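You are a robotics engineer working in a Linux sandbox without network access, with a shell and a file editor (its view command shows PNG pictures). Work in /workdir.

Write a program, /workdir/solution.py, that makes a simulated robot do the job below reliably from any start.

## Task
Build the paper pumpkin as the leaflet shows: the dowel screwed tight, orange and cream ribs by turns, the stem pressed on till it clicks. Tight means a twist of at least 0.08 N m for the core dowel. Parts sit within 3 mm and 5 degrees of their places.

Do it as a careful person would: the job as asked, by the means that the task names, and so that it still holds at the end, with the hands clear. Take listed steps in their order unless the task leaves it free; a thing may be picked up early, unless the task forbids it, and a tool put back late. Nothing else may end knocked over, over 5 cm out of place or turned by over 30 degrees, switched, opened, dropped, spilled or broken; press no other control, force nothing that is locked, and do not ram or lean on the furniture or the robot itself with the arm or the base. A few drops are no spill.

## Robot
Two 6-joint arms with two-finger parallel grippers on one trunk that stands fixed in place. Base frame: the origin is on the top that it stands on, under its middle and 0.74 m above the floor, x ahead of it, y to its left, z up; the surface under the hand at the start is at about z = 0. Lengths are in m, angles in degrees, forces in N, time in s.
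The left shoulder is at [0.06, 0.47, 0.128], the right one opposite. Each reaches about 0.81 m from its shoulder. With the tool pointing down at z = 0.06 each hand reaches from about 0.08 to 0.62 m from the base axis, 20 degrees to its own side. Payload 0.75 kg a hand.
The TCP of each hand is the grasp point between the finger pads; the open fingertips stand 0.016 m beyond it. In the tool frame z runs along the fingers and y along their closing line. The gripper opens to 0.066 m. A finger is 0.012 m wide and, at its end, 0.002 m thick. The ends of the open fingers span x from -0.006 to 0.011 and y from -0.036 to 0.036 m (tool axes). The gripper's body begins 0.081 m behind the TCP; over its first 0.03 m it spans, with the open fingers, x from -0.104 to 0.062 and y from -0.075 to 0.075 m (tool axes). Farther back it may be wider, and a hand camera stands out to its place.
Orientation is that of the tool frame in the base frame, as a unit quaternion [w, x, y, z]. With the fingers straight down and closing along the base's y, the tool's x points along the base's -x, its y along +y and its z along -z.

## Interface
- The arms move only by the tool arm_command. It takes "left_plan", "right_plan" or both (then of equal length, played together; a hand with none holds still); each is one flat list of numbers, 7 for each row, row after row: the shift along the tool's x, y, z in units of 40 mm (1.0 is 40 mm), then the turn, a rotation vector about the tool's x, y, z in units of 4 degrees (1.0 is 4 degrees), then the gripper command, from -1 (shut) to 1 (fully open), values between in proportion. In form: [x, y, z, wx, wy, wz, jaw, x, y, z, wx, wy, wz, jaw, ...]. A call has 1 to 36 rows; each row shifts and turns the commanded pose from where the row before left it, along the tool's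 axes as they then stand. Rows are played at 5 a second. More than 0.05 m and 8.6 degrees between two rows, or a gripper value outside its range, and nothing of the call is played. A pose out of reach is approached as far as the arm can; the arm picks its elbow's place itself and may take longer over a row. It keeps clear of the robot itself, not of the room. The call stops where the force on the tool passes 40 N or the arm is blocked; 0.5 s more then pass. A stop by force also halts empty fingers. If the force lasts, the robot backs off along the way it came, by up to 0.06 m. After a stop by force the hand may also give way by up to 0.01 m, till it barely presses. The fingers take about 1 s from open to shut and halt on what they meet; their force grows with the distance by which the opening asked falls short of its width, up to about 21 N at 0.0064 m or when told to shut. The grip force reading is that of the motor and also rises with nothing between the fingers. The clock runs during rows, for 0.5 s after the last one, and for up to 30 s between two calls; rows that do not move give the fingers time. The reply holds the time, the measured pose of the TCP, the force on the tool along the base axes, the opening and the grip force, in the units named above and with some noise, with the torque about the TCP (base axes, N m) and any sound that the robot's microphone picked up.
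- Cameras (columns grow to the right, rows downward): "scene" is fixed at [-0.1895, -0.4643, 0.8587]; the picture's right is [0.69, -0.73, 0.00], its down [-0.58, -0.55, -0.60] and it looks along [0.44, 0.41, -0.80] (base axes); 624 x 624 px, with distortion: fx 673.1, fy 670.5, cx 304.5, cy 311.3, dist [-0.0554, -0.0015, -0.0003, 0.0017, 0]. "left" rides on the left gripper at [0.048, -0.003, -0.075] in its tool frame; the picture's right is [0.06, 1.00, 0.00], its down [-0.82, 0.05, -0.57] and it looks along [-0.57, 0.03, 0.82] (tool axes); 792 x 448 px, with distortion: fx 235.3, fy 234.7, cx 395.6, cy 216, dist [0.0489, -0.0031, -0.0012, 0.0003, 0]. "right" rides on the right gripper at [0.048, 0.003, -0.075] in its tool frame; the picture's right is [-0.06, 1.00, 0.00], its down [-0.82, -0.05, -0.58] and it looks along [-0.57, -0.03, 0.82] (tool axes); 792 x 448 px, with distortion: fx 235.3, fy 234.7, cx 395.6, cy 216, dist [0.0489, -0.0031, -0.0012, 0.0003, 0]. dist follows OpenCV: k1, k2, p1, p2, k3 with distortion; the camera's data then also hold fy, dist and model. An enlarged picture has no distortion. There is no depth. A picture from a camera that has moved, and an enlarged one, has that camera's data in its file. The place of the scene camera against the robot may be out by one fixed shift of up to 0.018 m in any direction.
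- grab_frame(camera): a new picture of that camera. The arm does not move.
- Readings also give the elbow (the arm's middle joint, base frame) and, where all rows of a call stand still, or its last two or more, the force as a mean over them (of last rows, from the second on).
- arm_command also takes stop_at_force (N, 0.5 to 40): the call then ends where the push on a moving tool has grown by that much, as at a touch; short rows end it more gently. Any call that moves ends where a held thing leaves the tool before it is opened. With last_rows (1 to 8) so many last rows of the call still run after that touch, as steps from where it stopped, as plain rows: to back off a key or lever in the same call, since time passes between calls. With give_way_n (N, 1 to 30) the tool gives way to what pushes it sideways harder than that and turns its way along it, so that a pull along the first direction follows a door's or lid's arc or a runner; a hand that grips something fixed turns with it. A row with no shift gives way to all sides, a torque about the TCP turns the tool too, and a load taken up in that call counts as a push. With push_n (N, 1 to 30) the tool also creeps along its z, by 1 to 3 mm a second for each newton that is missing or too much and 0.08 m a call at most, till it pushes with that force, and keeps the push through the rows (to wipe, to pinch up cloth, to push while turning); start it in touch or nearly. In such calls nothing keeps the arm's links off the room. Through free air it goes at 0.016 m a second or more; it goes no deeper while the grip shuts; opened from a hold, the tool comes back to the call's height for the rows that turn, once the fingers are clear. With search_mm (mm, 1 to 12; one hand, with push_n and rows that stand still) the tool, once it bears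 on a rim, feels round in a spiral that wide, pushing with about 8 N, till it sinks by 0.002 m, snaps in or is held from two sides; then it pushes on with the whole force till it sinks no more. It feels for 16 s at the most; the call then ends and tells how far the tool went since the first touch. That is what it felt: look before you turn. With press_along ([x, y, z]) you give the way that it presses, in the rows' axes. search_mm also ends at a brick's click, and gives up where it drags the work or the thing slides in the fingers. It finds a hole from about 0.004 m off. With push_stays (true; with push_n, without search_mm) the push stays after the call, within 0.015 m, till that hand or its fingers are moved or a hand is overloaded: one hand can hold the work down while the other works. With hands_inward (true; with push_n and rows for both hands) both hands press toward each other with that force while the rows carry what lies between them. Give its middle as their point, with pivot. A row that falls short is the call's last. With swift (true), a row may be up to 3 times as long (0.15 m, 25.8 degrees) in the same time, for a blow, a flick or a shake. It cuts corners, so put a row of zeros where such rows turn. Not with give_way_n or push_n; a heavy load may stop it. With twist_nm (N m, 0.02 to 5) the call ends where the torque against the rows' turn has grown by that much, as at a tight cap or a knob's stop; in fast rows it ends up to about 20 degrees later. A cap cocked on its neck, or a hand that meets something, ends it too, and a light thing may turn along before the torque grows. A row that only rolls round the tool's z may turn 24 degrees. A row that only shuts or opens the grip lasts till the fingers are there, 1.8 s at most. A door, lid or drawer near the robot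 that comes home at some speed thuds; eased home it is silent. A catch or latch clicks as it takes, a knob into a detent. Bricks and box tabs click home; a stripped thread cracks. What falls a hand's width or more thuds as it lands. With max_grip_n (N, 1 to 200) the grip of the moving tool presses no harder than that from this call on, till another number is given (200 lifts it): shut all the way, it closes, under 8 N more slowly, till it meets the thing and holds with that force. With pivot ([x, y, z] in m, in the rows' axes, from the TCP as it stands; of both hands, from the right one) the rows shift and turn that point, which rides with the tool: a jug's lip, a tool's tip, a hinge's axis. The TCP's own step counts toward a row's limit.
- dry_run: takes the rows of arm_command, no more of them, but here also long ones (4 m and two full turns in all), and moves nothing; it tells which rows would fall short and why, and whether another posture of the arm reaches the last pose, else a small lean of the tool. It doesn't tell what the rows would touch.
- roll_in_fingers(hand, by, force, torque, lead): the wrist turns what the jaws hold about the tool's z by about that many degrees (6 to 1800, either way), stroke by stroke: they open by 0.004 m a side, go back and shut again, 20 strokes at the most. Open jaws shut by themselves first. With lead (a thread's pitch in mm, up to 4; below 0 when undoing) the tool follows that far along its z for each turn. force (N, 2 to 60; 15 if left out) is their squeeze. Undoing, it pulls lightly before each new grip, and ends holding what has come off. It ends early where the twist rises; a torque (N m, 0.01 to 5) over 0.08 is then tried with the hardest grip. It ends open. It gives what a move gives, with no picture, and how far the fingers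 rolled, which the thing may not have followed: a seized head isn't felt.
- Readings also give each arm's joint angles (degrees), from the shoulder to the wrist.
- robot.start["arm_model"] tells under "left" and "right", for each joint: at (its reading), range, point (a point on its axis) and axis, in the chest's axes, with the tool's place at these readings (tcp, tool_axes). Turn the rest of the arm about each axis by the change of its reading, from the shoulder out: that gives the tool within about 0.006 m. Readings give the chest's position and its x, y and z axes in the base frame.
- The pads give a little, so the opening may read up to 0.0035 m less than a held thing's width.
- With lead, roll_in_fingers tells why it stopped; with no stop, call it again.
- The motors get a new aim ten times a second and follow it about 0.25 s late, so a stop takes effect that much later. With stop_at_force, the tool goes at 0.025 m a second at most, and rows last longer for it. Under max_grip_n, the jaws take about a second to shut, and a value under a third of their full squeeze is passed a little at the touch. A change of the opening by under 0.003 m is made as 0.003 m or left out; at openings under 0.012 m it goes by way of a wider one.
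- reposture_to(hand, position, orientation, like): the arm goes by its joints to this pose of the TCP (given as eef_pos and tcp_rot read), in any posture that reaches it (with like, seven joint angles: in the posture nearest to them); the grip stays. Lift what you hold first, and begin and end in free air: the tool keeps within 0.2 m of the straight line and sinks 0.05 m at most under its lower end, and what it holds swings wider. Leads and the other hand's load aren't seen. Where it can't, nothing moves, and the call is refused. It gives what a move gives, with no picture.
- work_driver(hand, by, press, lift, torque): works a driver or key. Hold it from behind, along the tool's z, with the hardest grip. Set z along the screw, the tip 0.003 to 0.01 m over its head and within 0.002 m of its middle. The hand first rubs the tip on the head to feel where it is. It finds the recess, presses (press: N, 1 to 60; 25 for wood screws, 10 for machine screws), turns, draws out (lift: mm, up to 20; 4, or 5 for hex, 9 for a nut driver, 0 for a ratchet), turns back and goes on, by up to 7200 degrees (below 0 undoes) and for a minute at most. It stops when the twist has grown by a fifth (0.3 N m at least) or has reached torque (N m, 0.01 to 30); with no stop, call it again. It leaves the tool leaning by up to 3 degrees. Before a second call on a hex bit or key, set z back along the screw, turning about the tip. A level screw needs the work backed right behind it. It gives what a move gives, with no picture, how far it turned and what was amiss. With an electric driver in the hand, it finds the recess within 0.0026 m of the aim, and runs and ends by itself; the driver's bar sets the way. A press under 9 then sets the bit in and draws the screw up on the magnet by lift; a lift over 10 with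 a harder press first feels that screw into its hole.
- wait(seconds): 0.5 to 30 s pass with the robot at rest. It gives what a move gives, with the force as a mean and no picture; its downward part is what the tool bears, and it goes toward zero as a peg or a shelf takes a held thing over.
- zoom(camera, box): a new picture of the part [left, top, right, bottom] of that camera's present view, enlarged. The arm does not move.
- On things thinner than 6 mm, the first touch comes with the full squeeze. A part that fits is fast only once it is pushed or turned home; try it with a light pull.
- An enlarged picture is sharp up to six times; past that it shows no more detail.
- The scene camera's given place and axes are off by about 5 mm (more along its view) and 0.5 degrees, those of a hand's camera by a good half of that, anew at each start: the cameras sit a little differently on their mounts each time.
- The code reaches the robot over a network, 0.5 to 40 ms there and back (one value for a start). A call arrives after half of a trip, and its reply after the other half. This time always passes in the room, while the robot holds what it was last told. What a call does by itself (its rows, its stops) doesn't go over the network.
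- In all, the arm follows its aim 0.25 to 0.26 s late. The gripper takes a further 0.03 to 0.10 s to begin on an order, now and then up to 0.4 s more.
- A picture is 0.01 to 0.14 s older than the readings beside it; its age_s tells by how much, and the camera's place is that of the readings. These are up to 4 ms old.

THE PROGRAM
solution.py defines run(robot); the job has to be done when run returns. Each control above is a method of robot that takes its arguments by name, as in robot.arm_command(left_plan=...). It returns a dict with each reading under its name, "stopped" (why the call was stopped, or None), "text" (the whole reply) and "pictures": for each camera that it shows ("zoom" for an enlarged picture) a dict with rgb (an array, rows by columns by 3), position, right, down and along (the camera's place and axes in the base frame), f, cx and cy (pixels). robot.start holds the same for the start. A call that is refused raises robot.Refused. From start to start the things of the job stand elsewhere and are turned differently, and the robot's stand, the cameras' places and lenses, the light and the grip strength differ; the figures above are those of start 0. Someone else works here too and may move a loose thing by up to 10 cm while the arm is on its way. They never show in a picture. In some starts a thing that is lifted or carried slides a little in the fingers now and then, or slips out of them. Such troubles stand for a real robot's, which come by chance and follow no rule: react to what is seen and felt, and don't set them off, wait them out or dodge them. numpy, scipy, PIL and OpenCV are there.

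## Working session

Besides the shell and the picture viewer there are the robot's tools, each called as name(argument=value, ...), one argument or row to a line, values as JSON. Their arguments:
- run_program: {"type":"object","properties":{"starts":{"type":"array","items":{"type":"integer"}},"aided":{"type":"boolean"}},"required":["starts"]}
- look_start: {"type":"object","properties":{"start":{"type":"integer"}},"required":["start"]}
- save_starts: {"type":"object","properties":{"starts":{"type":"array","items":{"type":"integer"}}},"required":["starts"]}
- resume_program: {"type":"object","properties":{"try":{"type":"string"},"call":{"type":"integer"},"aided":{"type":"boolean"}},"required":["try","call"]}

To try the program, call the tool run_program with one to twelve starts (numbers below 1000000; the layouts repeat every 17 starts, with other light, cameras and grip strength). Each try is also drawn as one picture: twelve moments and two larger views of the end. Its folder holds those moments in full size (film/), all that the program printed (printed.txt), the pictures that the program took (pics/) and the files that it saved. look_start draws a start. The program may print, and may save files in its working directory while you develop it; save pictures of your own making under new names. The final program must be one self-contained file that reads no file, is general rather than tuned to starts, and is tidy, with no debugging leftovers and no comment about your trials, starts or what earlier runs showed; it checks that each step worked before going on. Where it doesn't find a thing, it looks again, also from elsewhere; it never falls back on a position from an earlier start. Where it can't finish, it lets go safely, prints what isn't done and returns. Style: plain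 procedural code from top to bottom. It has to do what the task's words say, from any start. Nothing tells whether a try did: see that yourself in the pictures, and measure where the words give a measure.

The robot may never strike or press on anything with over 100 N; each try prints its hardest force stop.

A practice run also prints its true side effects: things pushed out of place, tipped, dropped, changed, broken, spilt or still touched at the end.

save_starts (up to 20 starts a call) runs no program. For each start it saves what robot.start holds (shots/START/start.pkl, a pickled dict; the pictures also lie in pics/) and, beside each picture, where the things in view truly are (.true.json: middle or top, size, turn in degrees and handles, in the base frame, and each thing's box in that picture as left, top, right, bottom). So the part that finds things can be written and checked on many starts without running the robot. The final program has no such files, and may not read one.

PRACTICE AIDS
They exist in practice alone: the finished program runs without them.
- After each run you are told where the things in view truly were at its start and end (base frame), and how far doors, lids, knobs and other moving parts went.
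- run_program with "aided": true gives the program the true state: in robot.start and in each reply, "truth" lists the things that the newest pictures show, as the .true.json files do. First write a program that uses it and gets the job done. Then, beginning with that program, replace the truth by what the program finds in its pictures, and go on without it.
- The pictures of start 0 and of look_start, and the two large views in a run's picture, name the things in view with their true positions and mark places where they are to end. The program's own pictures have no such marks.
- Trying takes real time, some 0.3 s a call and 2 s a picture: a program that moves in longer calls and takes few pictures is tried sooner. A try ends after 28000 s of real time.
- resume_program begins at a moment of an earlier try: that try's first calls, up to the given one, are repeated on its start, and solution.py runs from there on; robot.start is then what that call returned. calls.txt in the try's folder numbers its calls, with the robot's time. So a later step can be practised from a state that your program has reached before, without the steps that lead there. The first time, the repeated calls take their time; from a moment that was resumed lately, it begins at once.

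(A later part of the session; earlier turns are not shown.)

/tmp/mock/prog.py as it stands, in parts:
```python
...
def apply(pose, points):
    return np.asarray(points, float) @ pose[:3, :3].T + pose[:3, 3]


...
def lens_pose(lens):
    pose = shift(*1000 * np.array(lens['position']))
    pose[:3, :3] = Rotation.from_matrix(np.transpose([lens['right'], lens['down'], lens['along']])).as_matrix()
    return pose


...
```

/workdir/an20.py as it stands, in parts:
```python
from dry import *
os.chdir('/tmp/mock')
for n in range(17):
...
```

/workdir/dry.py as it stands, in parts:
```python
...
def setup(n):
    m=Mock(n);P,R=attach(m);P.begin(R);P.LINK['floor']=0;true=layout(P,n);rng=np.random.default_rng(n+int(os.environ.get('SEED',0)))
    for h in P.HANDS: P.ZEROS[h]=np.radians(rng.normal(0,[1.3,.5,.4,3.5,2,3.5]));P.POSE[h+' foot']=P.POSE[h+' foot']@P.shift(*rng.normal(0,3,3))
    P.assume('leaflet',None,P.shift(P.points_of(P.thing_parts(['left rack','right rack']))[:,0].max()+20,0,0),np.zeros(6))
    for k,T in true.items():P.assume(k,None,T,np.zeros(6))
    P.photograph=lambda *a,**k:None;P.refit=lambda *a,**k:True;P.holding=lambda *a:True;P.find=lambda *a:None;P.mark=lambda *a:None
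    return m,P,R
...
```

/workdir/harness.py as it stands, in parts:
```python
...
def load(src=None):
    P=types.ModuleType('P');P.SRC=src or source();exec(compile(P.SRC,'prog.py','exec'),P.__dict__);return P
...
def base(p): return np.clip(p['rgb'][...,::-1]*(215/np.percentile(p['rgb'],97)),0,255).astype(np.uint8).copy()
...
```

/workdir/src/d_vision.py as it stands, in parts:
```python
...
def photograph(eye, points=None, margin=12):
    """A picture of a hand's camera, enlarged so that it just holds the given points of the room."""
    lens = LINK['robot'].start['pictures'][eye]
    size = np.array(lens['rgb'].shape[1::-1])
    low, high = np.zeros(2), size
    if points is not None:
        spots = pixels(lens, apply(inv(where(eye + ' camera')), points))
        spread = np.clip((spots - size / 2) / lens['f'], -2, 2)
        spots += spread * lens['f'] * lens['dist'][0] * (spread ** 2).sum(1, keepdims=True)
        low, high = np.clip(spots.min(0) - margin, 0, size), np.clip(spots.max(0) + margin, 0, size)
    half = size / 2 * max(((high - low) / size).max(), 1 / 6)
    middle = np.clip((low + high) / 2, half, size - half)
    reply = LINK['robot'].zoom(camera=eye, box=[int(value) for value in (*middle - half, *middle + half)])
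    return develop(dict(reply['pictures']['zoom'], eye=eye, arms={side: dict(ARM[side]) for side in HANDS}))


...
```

```bash
cd /workdir && python3 - <<'E'
import json,glob
for n in range(17):
    T={}
    for f in glob.glob(f'/workdir/shots/{n}/pics/*.true.json'):
        for t in json.load(open(f))['things']: T[t['name']]=t
    if n==0: print(list(T))
    print(n,[(k[:9],t['centre'],t['yaw']) for k,t in T.items() if 'stem' in k or not any(w in k for w in('pumpkin','dowel'))])
E
```

```text
['pumpkin plinth', 'orange pumpkin rib', 'cream pumpkin rib', 'pumpkin crown', 'pumpkin leaf', 'core dowel', 'pumpkin stem']
0 [('pumpkin s', [0.495, -0.436, 0.01], 177.0)]
1 [('pumpkin s', [0.482, -0.39, 0.017], 81.0)]
2 [('pumpkin s', [0.413, -0.429, 0.017], 143.0)]
3 [('pumpkin s', [0.396, -0.428, 0.017], 126.0)]
4 [('pumpkin s', [0.379, -0.417, 0.035], -133.0)]
5 [('pumpkin s', [0.45, -0.36, 0.035], -10.0)]
6 [('pumpkin s', [0.487, -0.362, 0.017], -34.0)]
7 [('pumpkin s', [0.359, -0.454, 0.017], -114.0)]
8 [('pumpkin s', [0.437, -0.437, 0.017], 90.0)]
9 [('pumpkin s', [0.49, -0.407, 0.01], -114.0)]
10 [('pumpkin s', [0.427, -0.423, 0.017], -73.0)]
11 [('pumpkin s', [0.363, -0.446, 0.017], 96.0)]
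12 [('pumpkin s', [0.383, -0.341, 0.035], -119.0)]
13 [('pumpkin s', [0.478, -0.404, 0.017], -87.0)]
14 [('pumpkin s', [0.395, -0.359, 0.035], 7.0)]
15 [('pumpkin s', [0.553, -0.296, 0.017], 47.0)]
16 [('pumpkin s', [0.386, -0.371, 0.035], 110.0)]
```

```bash
cd /workdir && cat > an22.py <<'E'
from dry import *
os.chdir('/tmp/mock');ims=[]
for n in range(17):
    m,P,R=setup(n);p=m.start['pictures']['scene'];C=P.inv(P.lens_pose(p))
    xs,ys=np.meshgrid(np.arange(760,340,-2.),np.arange(320,-440,-2.),indexing='ij');W=np.dstack([xs,ys,0*xs]).reshape(-1,3)
    u=cv2.projectPoints(P.apply(C,W),np.zeros(3),np.zeros(3),np.array([[p['f'],0,p['cx']],[0,p['fy'],p['cy']],[0,0,1]]),np.array(p['dist'],float))[0].reshape(*xs.shape,2)
    im=cv2.remap(base(p),np.float32(u),None,cv2.INTER_CUBIC)
    for y in range(-400,301,100):im[::3,(320-y)//2]=(255,0,0) if y else (0,0,255)
    for x in range(400,701,100):im[(760-x)//2,::3]=(255,0,0)
    im[int(760-P.POSE['leaflet'][0,3])//2,::2]=(0,0,255);cv2.putText(im,str(n),(3,15),0,.55,(0,0,255),2);ims.append(im)
ims+=[im*0]*3
cv2.imwrite('/workdir/v/a.png',np.vstack([np.hstack(ims[i:i+4]) for i in range(0,20,4)]))
E
python3 an22.py
```

```text
(no output)
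```

View /workdir/v/a.png

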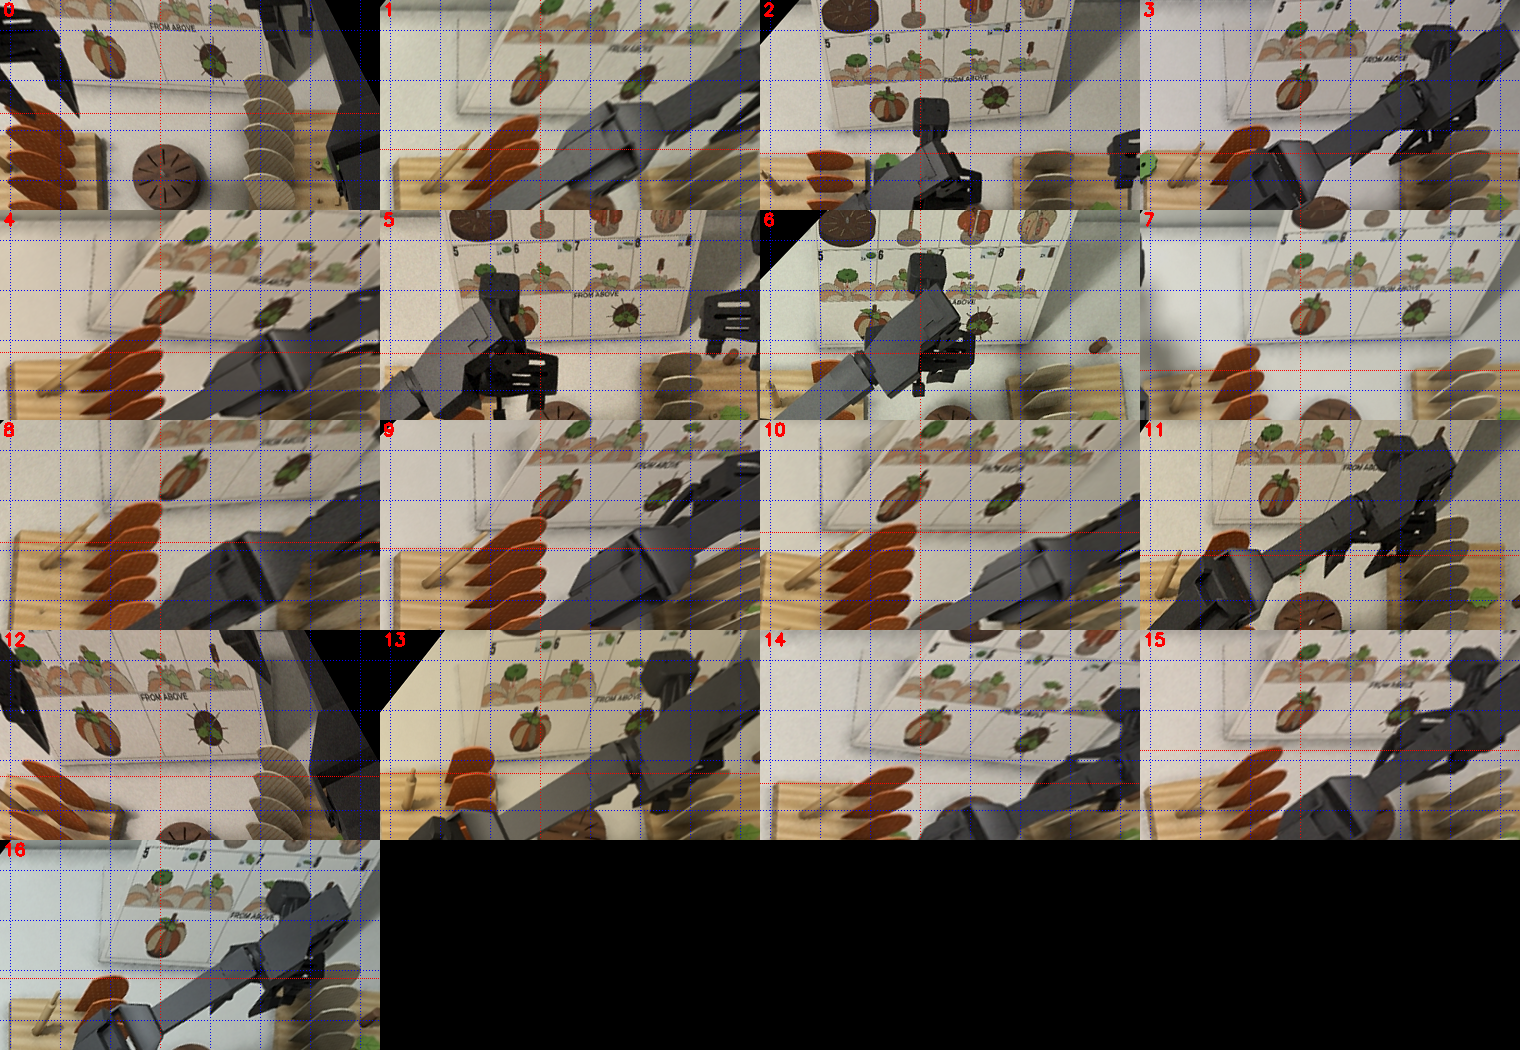

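```bash
cd /workdir && wc -l src/*.py && cat src/a_base.py src/b_shapes.py src/c_world.py
```

```text
  107 src/a_base.py
  107 src/b_shapes.py
  113 src/c_world.py
  227 src/d_vision.py
  256 src/e_motion.py
   86 src/f_start.py
  143 src/g_find.py
  133 src/h_handle.py
  247 src/i_job.py
   30 src/z_run.py
 1449 total
"""Builds the paper pumpkin. Lengths are in mm; angles in degrees unless they are joint angles."""
import cv2
import numpy as np
from scipy.optimize import least_squares
from scipy.spatial import ConvexHull
from scipy.spatial.transform import Rotation

X, Y, Z = np.eye(3)
SAME = np.eye(4)
HANDS = {'left': 1, 'right': -1}
OTHER = {'left': 'right', 'right': 'left'}
RANDOM = np.random.default_rng(0)
norm = np.linalg.norm
inv = np.linalg.inv


class Trouble(Exception):
    """A step did not work."""


# ---------------------------------------------------------------- poses

def shift(x, y, z):
    pose = np.eye(4)
    pose[:3, 3] = x, y, z
    return pose


def turn(axis, degrees):
    pose = np.eye(4)
    pose[:3, :3] = cv2.Rodrigues(np.radians(degrees) * np.asarray(axis, float))[0]
    return pose


def motion(twists):
    """The pose, or poses, of [shift, rotation vector]."""
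    poses = np.tile(SAME, twists.shape[:-1] + (1, 1))
    poses[..., :3, :3] = Rotation.from_rotvec(twists[..., 3:]).as_matrix()
    poses[..., :3, 3] = twists[..., :3]
    return poses


def twist(pose):
    return np.r_[pose[:3, 3], Rotation.from_matrix(pose[:3, :3]).as_rotvec()]


def adjoint(pose):
    matrix = np.kron(np.eye(2), pose[:3, :3])
    matrix[:3, 3:] = np.cross(pose[:3, 3], pose[:3, :3].T).T
    return matrix


def apply(pose, points):
    return np.asarray(points, float) @ pose[:3, :3].T + pose[:3, 3]


def unit(vector):
    return vector / (norm(vector, axis=-1, keepdims=True) + 1e-12)


def bearing(vector):
    return np.degrees(np.arctan2(vector[1], vector[0]))


def tilt(pose):
    return np.degrees(np.arccos(np.clip(pose[2, 2], -1, 1)))


def wrap(degrees, period=360):
    return (degrees + period / 2) % period - period / 2


def about(point, rotation):
    return shift(*point) @ rotation @ shift(*-np.asarray(point))


# ---------------------------------------------------------------- arm geometry

AXES = (2, 1, 1, 0, 1, 0)
LOWEST = np.radians([-120, -14, 32, -85, 20, -167])
HIGHEST = np.radians([120, 68, 137, 85, 121, 167])
UPPER_ARM, FOREARM, TOOL = np.hypot(60, 300), 300, 199.8


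def links(joints):
    """The poses of the six links and of the tool, from the shoulder."""
    steps = (SAME, SAME, shift(60, 0, 300) @ turn(Y, -90), shift(FOREARM, 0, 0), SAME, SAME)
    poses = [SAME]
    for step, axis, angle in zip(steps, AXES, np.degrees(joints)):
        poses.append(poses[-1] @ step @ turn(SAME[axis, :3], angle))
    return poses[1:] + [poses[-1] @ shift(TOOL, 0, 0) @ turn(Y, 90)]


def joints_for(tool):
    """The joint angles for a tool pose given from the shoulder; out of reach, the arm is straight."""
    wrist = apply(tool, [0, 0, -TOOL])
    bend = np.arccos(np.clip((wrist @ wrist - UPPER_ARM ** 2 - FOREARM ** 2) / (2 * UPPER_ARM * FOREARM), -1, 1))
    crook = np.arctan2(60, 300)
    waist = np.arctan2(wrist[1], wrist[0])
    shoulder = (np.arctan2(norm(wrist[:2]), wrist[2]) - crook
                - np.arctan2(FOREARM * np.sin(bend), UPPER_ARM + FOREARM * np.cos(bend)))
    forearm = turn(Z, np.degrees(waist)) @ turn(Y, np.degrees(shoulder + bend + crook) - 90)
    rest = forearm.T @ tool @ turn(Y, -90)
    return np.array([waist, shoulder, bend + crook, np.arctan2(rest[1, 0], -rest[2, 0]),
                     np.arccos(np.clip(rest[0, 0], -1, 1)), np.arctan2(rest[0, 1], rest[0, 2])])


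# ---------------------------------------------------------------- shapes
# A shape is (edges, solids). A row of edges is a piece of an edge: its middle, its run,
# the normals of its two faces, and whether it is sharp. A solid is the planes of a convex body.

def edge(start, end, normal_a, normal_b, sharp=True):
    count = max(1, round(norm(end - start)))
    middles = start + (np.arange(count)[:, None] + .5) / count * (end - start)
    return np.c_[middles, np.tile([*(end - start) / count, *normal_a, *normal_b, sharp], (count, 1))]


def solid(points):
    return np.unique(ConvexHull(points).equations.round(4), axis=0)


def loft(rings, ends=(True, True)):
    """The body through a stack of outlines, each anticlockwise seen from the next."""
    rings = np.array(rings, float)
    ahead = np.roll(rings, -1, 1)
    sides = unit(np.cross((ahead - rings)[1:] + (ahead - rings)[:-1], rings[1:] - rings[:-1]))
    faces = [np.tile(-Z, (rings.shape[1], 1)), *sides, np.tile(Z, (rings.shape[1], 1))]
    drawn = [ends[0]] + [True] * (len(rings) - 2) + [ends[1]]
    rows = []
    for level, ring in enumerate(rings):
        for i, corner in enumerate(ring):
            below, above = faces[level][i], faces[level + 1][i]
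            if drawn[level]:
                rows.append(edge(corner, ahead[level, i], below, above, below @ above < .75))
            if level < len(sides):
                before = sides[level, i - 1]
                rows.append(edge(corner, rings[level + 1, i], before, above, before @ above < .75))
    return np.vstack(rows), [solid(np.vstack(rings[i:i + 2])) for i in range(len(sides))]


def prism(outline, bottom, top, ends=(True, True)):
    return loft([[(x, y, z) for x, y in outline] for z in (bottom, top)], ends)


def circle(radius, count=32):
    angles = np.arange(count) * 2 * np.pi / count
    return radius * np.c_[np.cos(angles), np.sin(angles)]


def rectangle(x0, x1, y0, y1):
    return [(x0, y0), (x1, y0), (x1, y1), (x0, y1)]


def box(x0, x1, y0, y1, z0, z1):
    return prism(rectangle(x0, x1, y0, y1), z0, z1)


def lathe(profile, ends=(True, True)):
    return loft([[(x, y, z) for x, y in circle(radius, 24)] for radius, z in profile], ends)


def mouth(outline, z, normal=Z):
    """The rim of a hole in a level face."""
    corners = np.array([(x, y, z) for x, y in outline], float)
    return np.vstack([edge(a, b, normal, normal) for a, b in zip(corners, np.roll(corners, -1, 0))]), []


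def moved(pose, shape):
    edges = shape[0].copy()
    edges[:, :12] = (edges[:, :12].reshape(-1, 3) @ pose[:3, :3].T).reshape(-1, 12)
    edges[:, :3] += pose[:3, 3]
    return edges, [planes @ inv(pose) for planes in shape[1]]


def join(*shapes):
    return np.vstack([edges for edges, _ in shapes]), [planes for _, solids in shapes for planes in solids]


PLINTH_TOP, RACK_TOP, STUD, TAB, SHOULDER, DOWEL, RING = 20, 18, 12, 13, 100.5, 132, 8
RIB_BODY = [(61.9, 0), (68.8, 1.9), (74.2, 6.2), (79.1, 11.2), (83, 16.8), (85.6, 21.2), (88.7, 29.1),
            (90.8, 37.1), (91.7, 45.3), (91.7, 51.7), (90.9, 58.1), (89.1, 66), (86.1, 73.4), (83.1, 79.1),
            (79.4, 84.3), (73.8, 90.1), (68.7, 94.1), (63, 97.3), (56.9, 99.5), (51, 100.7), (44, 101),
            (37.1, 100.3), (30.2, 98.7), (24.2, 96.3), (13.2, 88.2), (13.2, 0)]
RIB_TAB = [(23, 0), (23, -TAB), (52, -TAB), (52, 0)]
SLOT_MOUTH = mouth([(22.3, -1.85), (52.6, -1.85), (52.6, 1.85), (33, 1.85), (22.3, 0)], PLINTH_TOP)
BLADE = [(66.5, .7), (50.5, 10.7), (43.3, 19.1), (32.9, 16.1), (21.6, 20.1), (15.2, 9.9), (6.8, 7.4)]
BLADE = [(x, -y) for x, y in BLADE[::-1]] + BLADE
STEM = [(10, 0), (10, 11), (8.5, 24), (9.2, 33.7)]
SHAPES = {
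    'plinth': join(prism(circle(62, 60), 0, PLINTH_TOP), lathe([(2.9, PLINTH_TOP), (2.9, PLINTH_TOP + STUD)]),
                   *[moved(turn(Z, 36 * i), SLOT_MOUTH) for i in range(10)]),
    'rack': box(-110, 110, -110, 110, 0, RACK_TOP),
    'rib': moved(turn(X, 90), (prism(RIB_BODY + RIB_TAB, -1.5, 1.5)[0],
                               prism(RIB_BODY, -1.5, 1.5)[1] + prism(RIB_TAB, -1.5, 1.5)[1])),
    'dowel': join(lathe([(9, 0), (9, SHOULDER)]), lathe([(4, SHOULDER), (4, DOWEL - 3), (2.2, DOWEL)], (False, True))),
    'crown': (join(prism(circle(23.5 + 1.5 * np.cos(np.arange(60)[:, None] * np.pi / 3), 60), 0, RING),
                   mouth(circle(4.35), RING), mouth(circle(4.35), 0, -Z))[0], prism(circle(22.5, 20), 0, RING)[1]),
    'leaf': join(lathe([(10, 0), (10, RING)]), prism(BLADE, 5, 7), mouth(circle(4.3), RING), mouth(circle(4.3), 0, -Z)),
    'stem': join(lathe(STEM), mouth(circle(4.5), 0, -Z)),
    'leaflet': moved(turn(Y, 12), box(0, 150, -300, 200, -20, 350)),
    'pole': join(prism(circle(25, 8), 0, 700), prism(circle(58, 8), 0, 70)),
}
FINGER = join(loft([[(x, y, z) for x, y in outline] for outline, z in (
                  (rectangle(-23, 22, 4.7, 19), -39.5), (rectangle(-1, 10.5, 0, 2), 16))]),
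              loft([[(x, y, z) for x, y in outline] for outline, z in (
                  (rectangle(-28, 25, 6, 28), -81), (rectangle(-30, 31, 6, 23), -55),
                  (rectangle(-27, 29, 5, 21), -47), (rectangle(-23, 22, 4.7, 19), -39.5))]))
PALM = join(box(-27, 27, -75, 75, -112, -81), box(-30, 30, -26, 26, -225, -112), box(-110, -27, -24, 24, -142, -95))
TIP = np.array([4.7, 0, 16])
LENS = box(34, 64, -11, 11, -96, -68)
FOREARM_SHAPE = box(-20, FOREARM + 20, -40, 40, -28, 28)
FOOT = join(prism(circle(112, 12), -128, -115), prism(circle(85, 12), -115, 30))


# ---------------------------------------------------------------- what is known
# Each thing has a pose on its parent (None is the table). The arms' own errors (foot, joint
# zeros, camera mount) are kept in the same way, and one Kalman filter covers them all.

RIBS = {'left': [f'orange rib {i}' for i in range(1, 6)], 'right': [f'cream rib {i}' for i in range(1, 6)]}
LEAVES = ['leaf 1', 'leaf 2']
THINGS = ['plinth', 'left rack', 'right rack', 'dowel', *RIBS['left'], *RIBS['right'], 'crown', *LEAVES,
          'stem', 'leaflet', 'pole']
KIND = {name: next(word for word in name.split() if word in SHAPES) for name in THINGS}
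BLOCKS = [hand + part for hand in HANDS for part in (' foot', ' zeros', '', ' camera')] + THINGS
SPAN = {name: slice(6 * i, 6 * i + 6) for i, name in enumerate(BLOCKS)}
COVARIANCE = np.zeros((6 * len(BLOCKS), 6 * len(BLOCKS)))
POSE, PARENT, ZEROS = {}, {}, {}
ARM = {hand: {} for hand in HANDS}
LINK = {}


def loosen(name, doubt, axes=SAME):
    """Adds to the doubt about a pose: mm along and degrees about three axes, given from the thing."""
    spread = adjoint(axes) * np.r_[doubt[:3], np.radians(doubt[3:])]
    COVARIANCE[SPAN[name], SPAN[name]] += spread @ spread.T


def assume(name, parent, pose, doubt, axes=SAME):
    PARENT[name], POSE[name] = parent, pose
    COVARIANCE[SPAN[name]] = COVARIANCE[:, SPAN[name]] = 0
    loosen(name, doubt, axes)


def forget(name):
    POSE.pop(name, None)
    PARENT.pop(name, None)


def snapshot():
    return dict(POSE), dict(ZEROS), COVARIANCE.copy()


def recall(known):
    POSE.update(known[0])
    ZEROS.update(known[1])
    COVARIANCE[:] = known[2]


def children(parent):
    return [name for name in THINGS if name in POSE and PARENT[name] == parent]


def family(name):
    return [name] + [member for child in children(name) for member in family(child)]


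def where(name, arms=ARM):
    if name is None:
        return SAME
    if name in HANDS:
        return POSE[name + ' foot'] @ links(arms[name]['joints'] + ZEROS[name])[-1] @ POSE[name]
    return where(PARENT[name], arms) @ POSE[name]


def sway(name, arms=ARM):
    """How a pose in the room follows each number of the filter."""
    if name is None:
        return np.zeros((6, len(COVARIANCE)))
    matrix = sway(PARENT[name], arms)
    matrix[:, SPAN[name]] = adjoint(where(name, arms))
    if name in HANDS:
        poses = links(arms[name]['joints'] + ZEROS[name])
        matrix[:, SPAN[name + ' zeros']] = np.transpose(
            [adjoint(POSE[name + ' foot'] @ pose)[:, 3 + axis] for pose, axis in zip(poses, AXES)])
    return matrix


def relation(name, observer, arms=ARM):
    """The pose of one thing from another, and how it follows the filter, in the first one's axes."""
    pose = where(name, arms)
    return inv(where(observer, arms)) @ pose, adjoint(inv(pose)) @ (sway(name, arms) - sway(observer, arms))


def hand_parts(tool, width):
    return [(tool @ shift(0, width / 2, 0), FINGER),
            (tool @ np.diag([1, -1, 1, 1]) @ shift(0, width / 2, 0), FINGER), (tool, PALM), (tool, LENS)]


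def arm_parts(hand, arms=ARM):
    forearm = POSE[hand + ' foot'] @ links(arms[hand]['joints'] + ZEROS[hand])[2]
    return hand_parts(where(hand, arms), arms[hand]['width']) + [(forearm, FOREARM_SHAPE)]


def thing_parts(names, arms=ARM):
    return [(where(name, arms), SHAPES[KIND[name]]) for name in names if name in POSE]


def solids_of(parts, grow=0):
    return [planes @ inv(pose) - [0, 0, 0, grow] for pose, (_, solids) in parts for planes in solids]


def points_of(parts, spacing=4):
    return np.vstack([apply(pose, edges[edges[:, 12] > 0, :3][::spacing]) for pose, (edges, _) in parts])


def distance(points, solids):
    """About the least distance from the points to the solids; below 0 inside."""
    middle = (points.min(0) + points.max(0)) / 2
    half = points.max(0) - middle
    bounds = [(planes[:, :3] @ middle + planes[:, 3] - abs(planes[:, :3]) @ half).max() for planes in solids]
    least = 60
    for i in np.argsort(bounds):
        if bounds[i] < least:
            least = min(least, (solids[i][:, :3] @ points.T + solids[i][:, 3:]).max(0).min())
    return least
```

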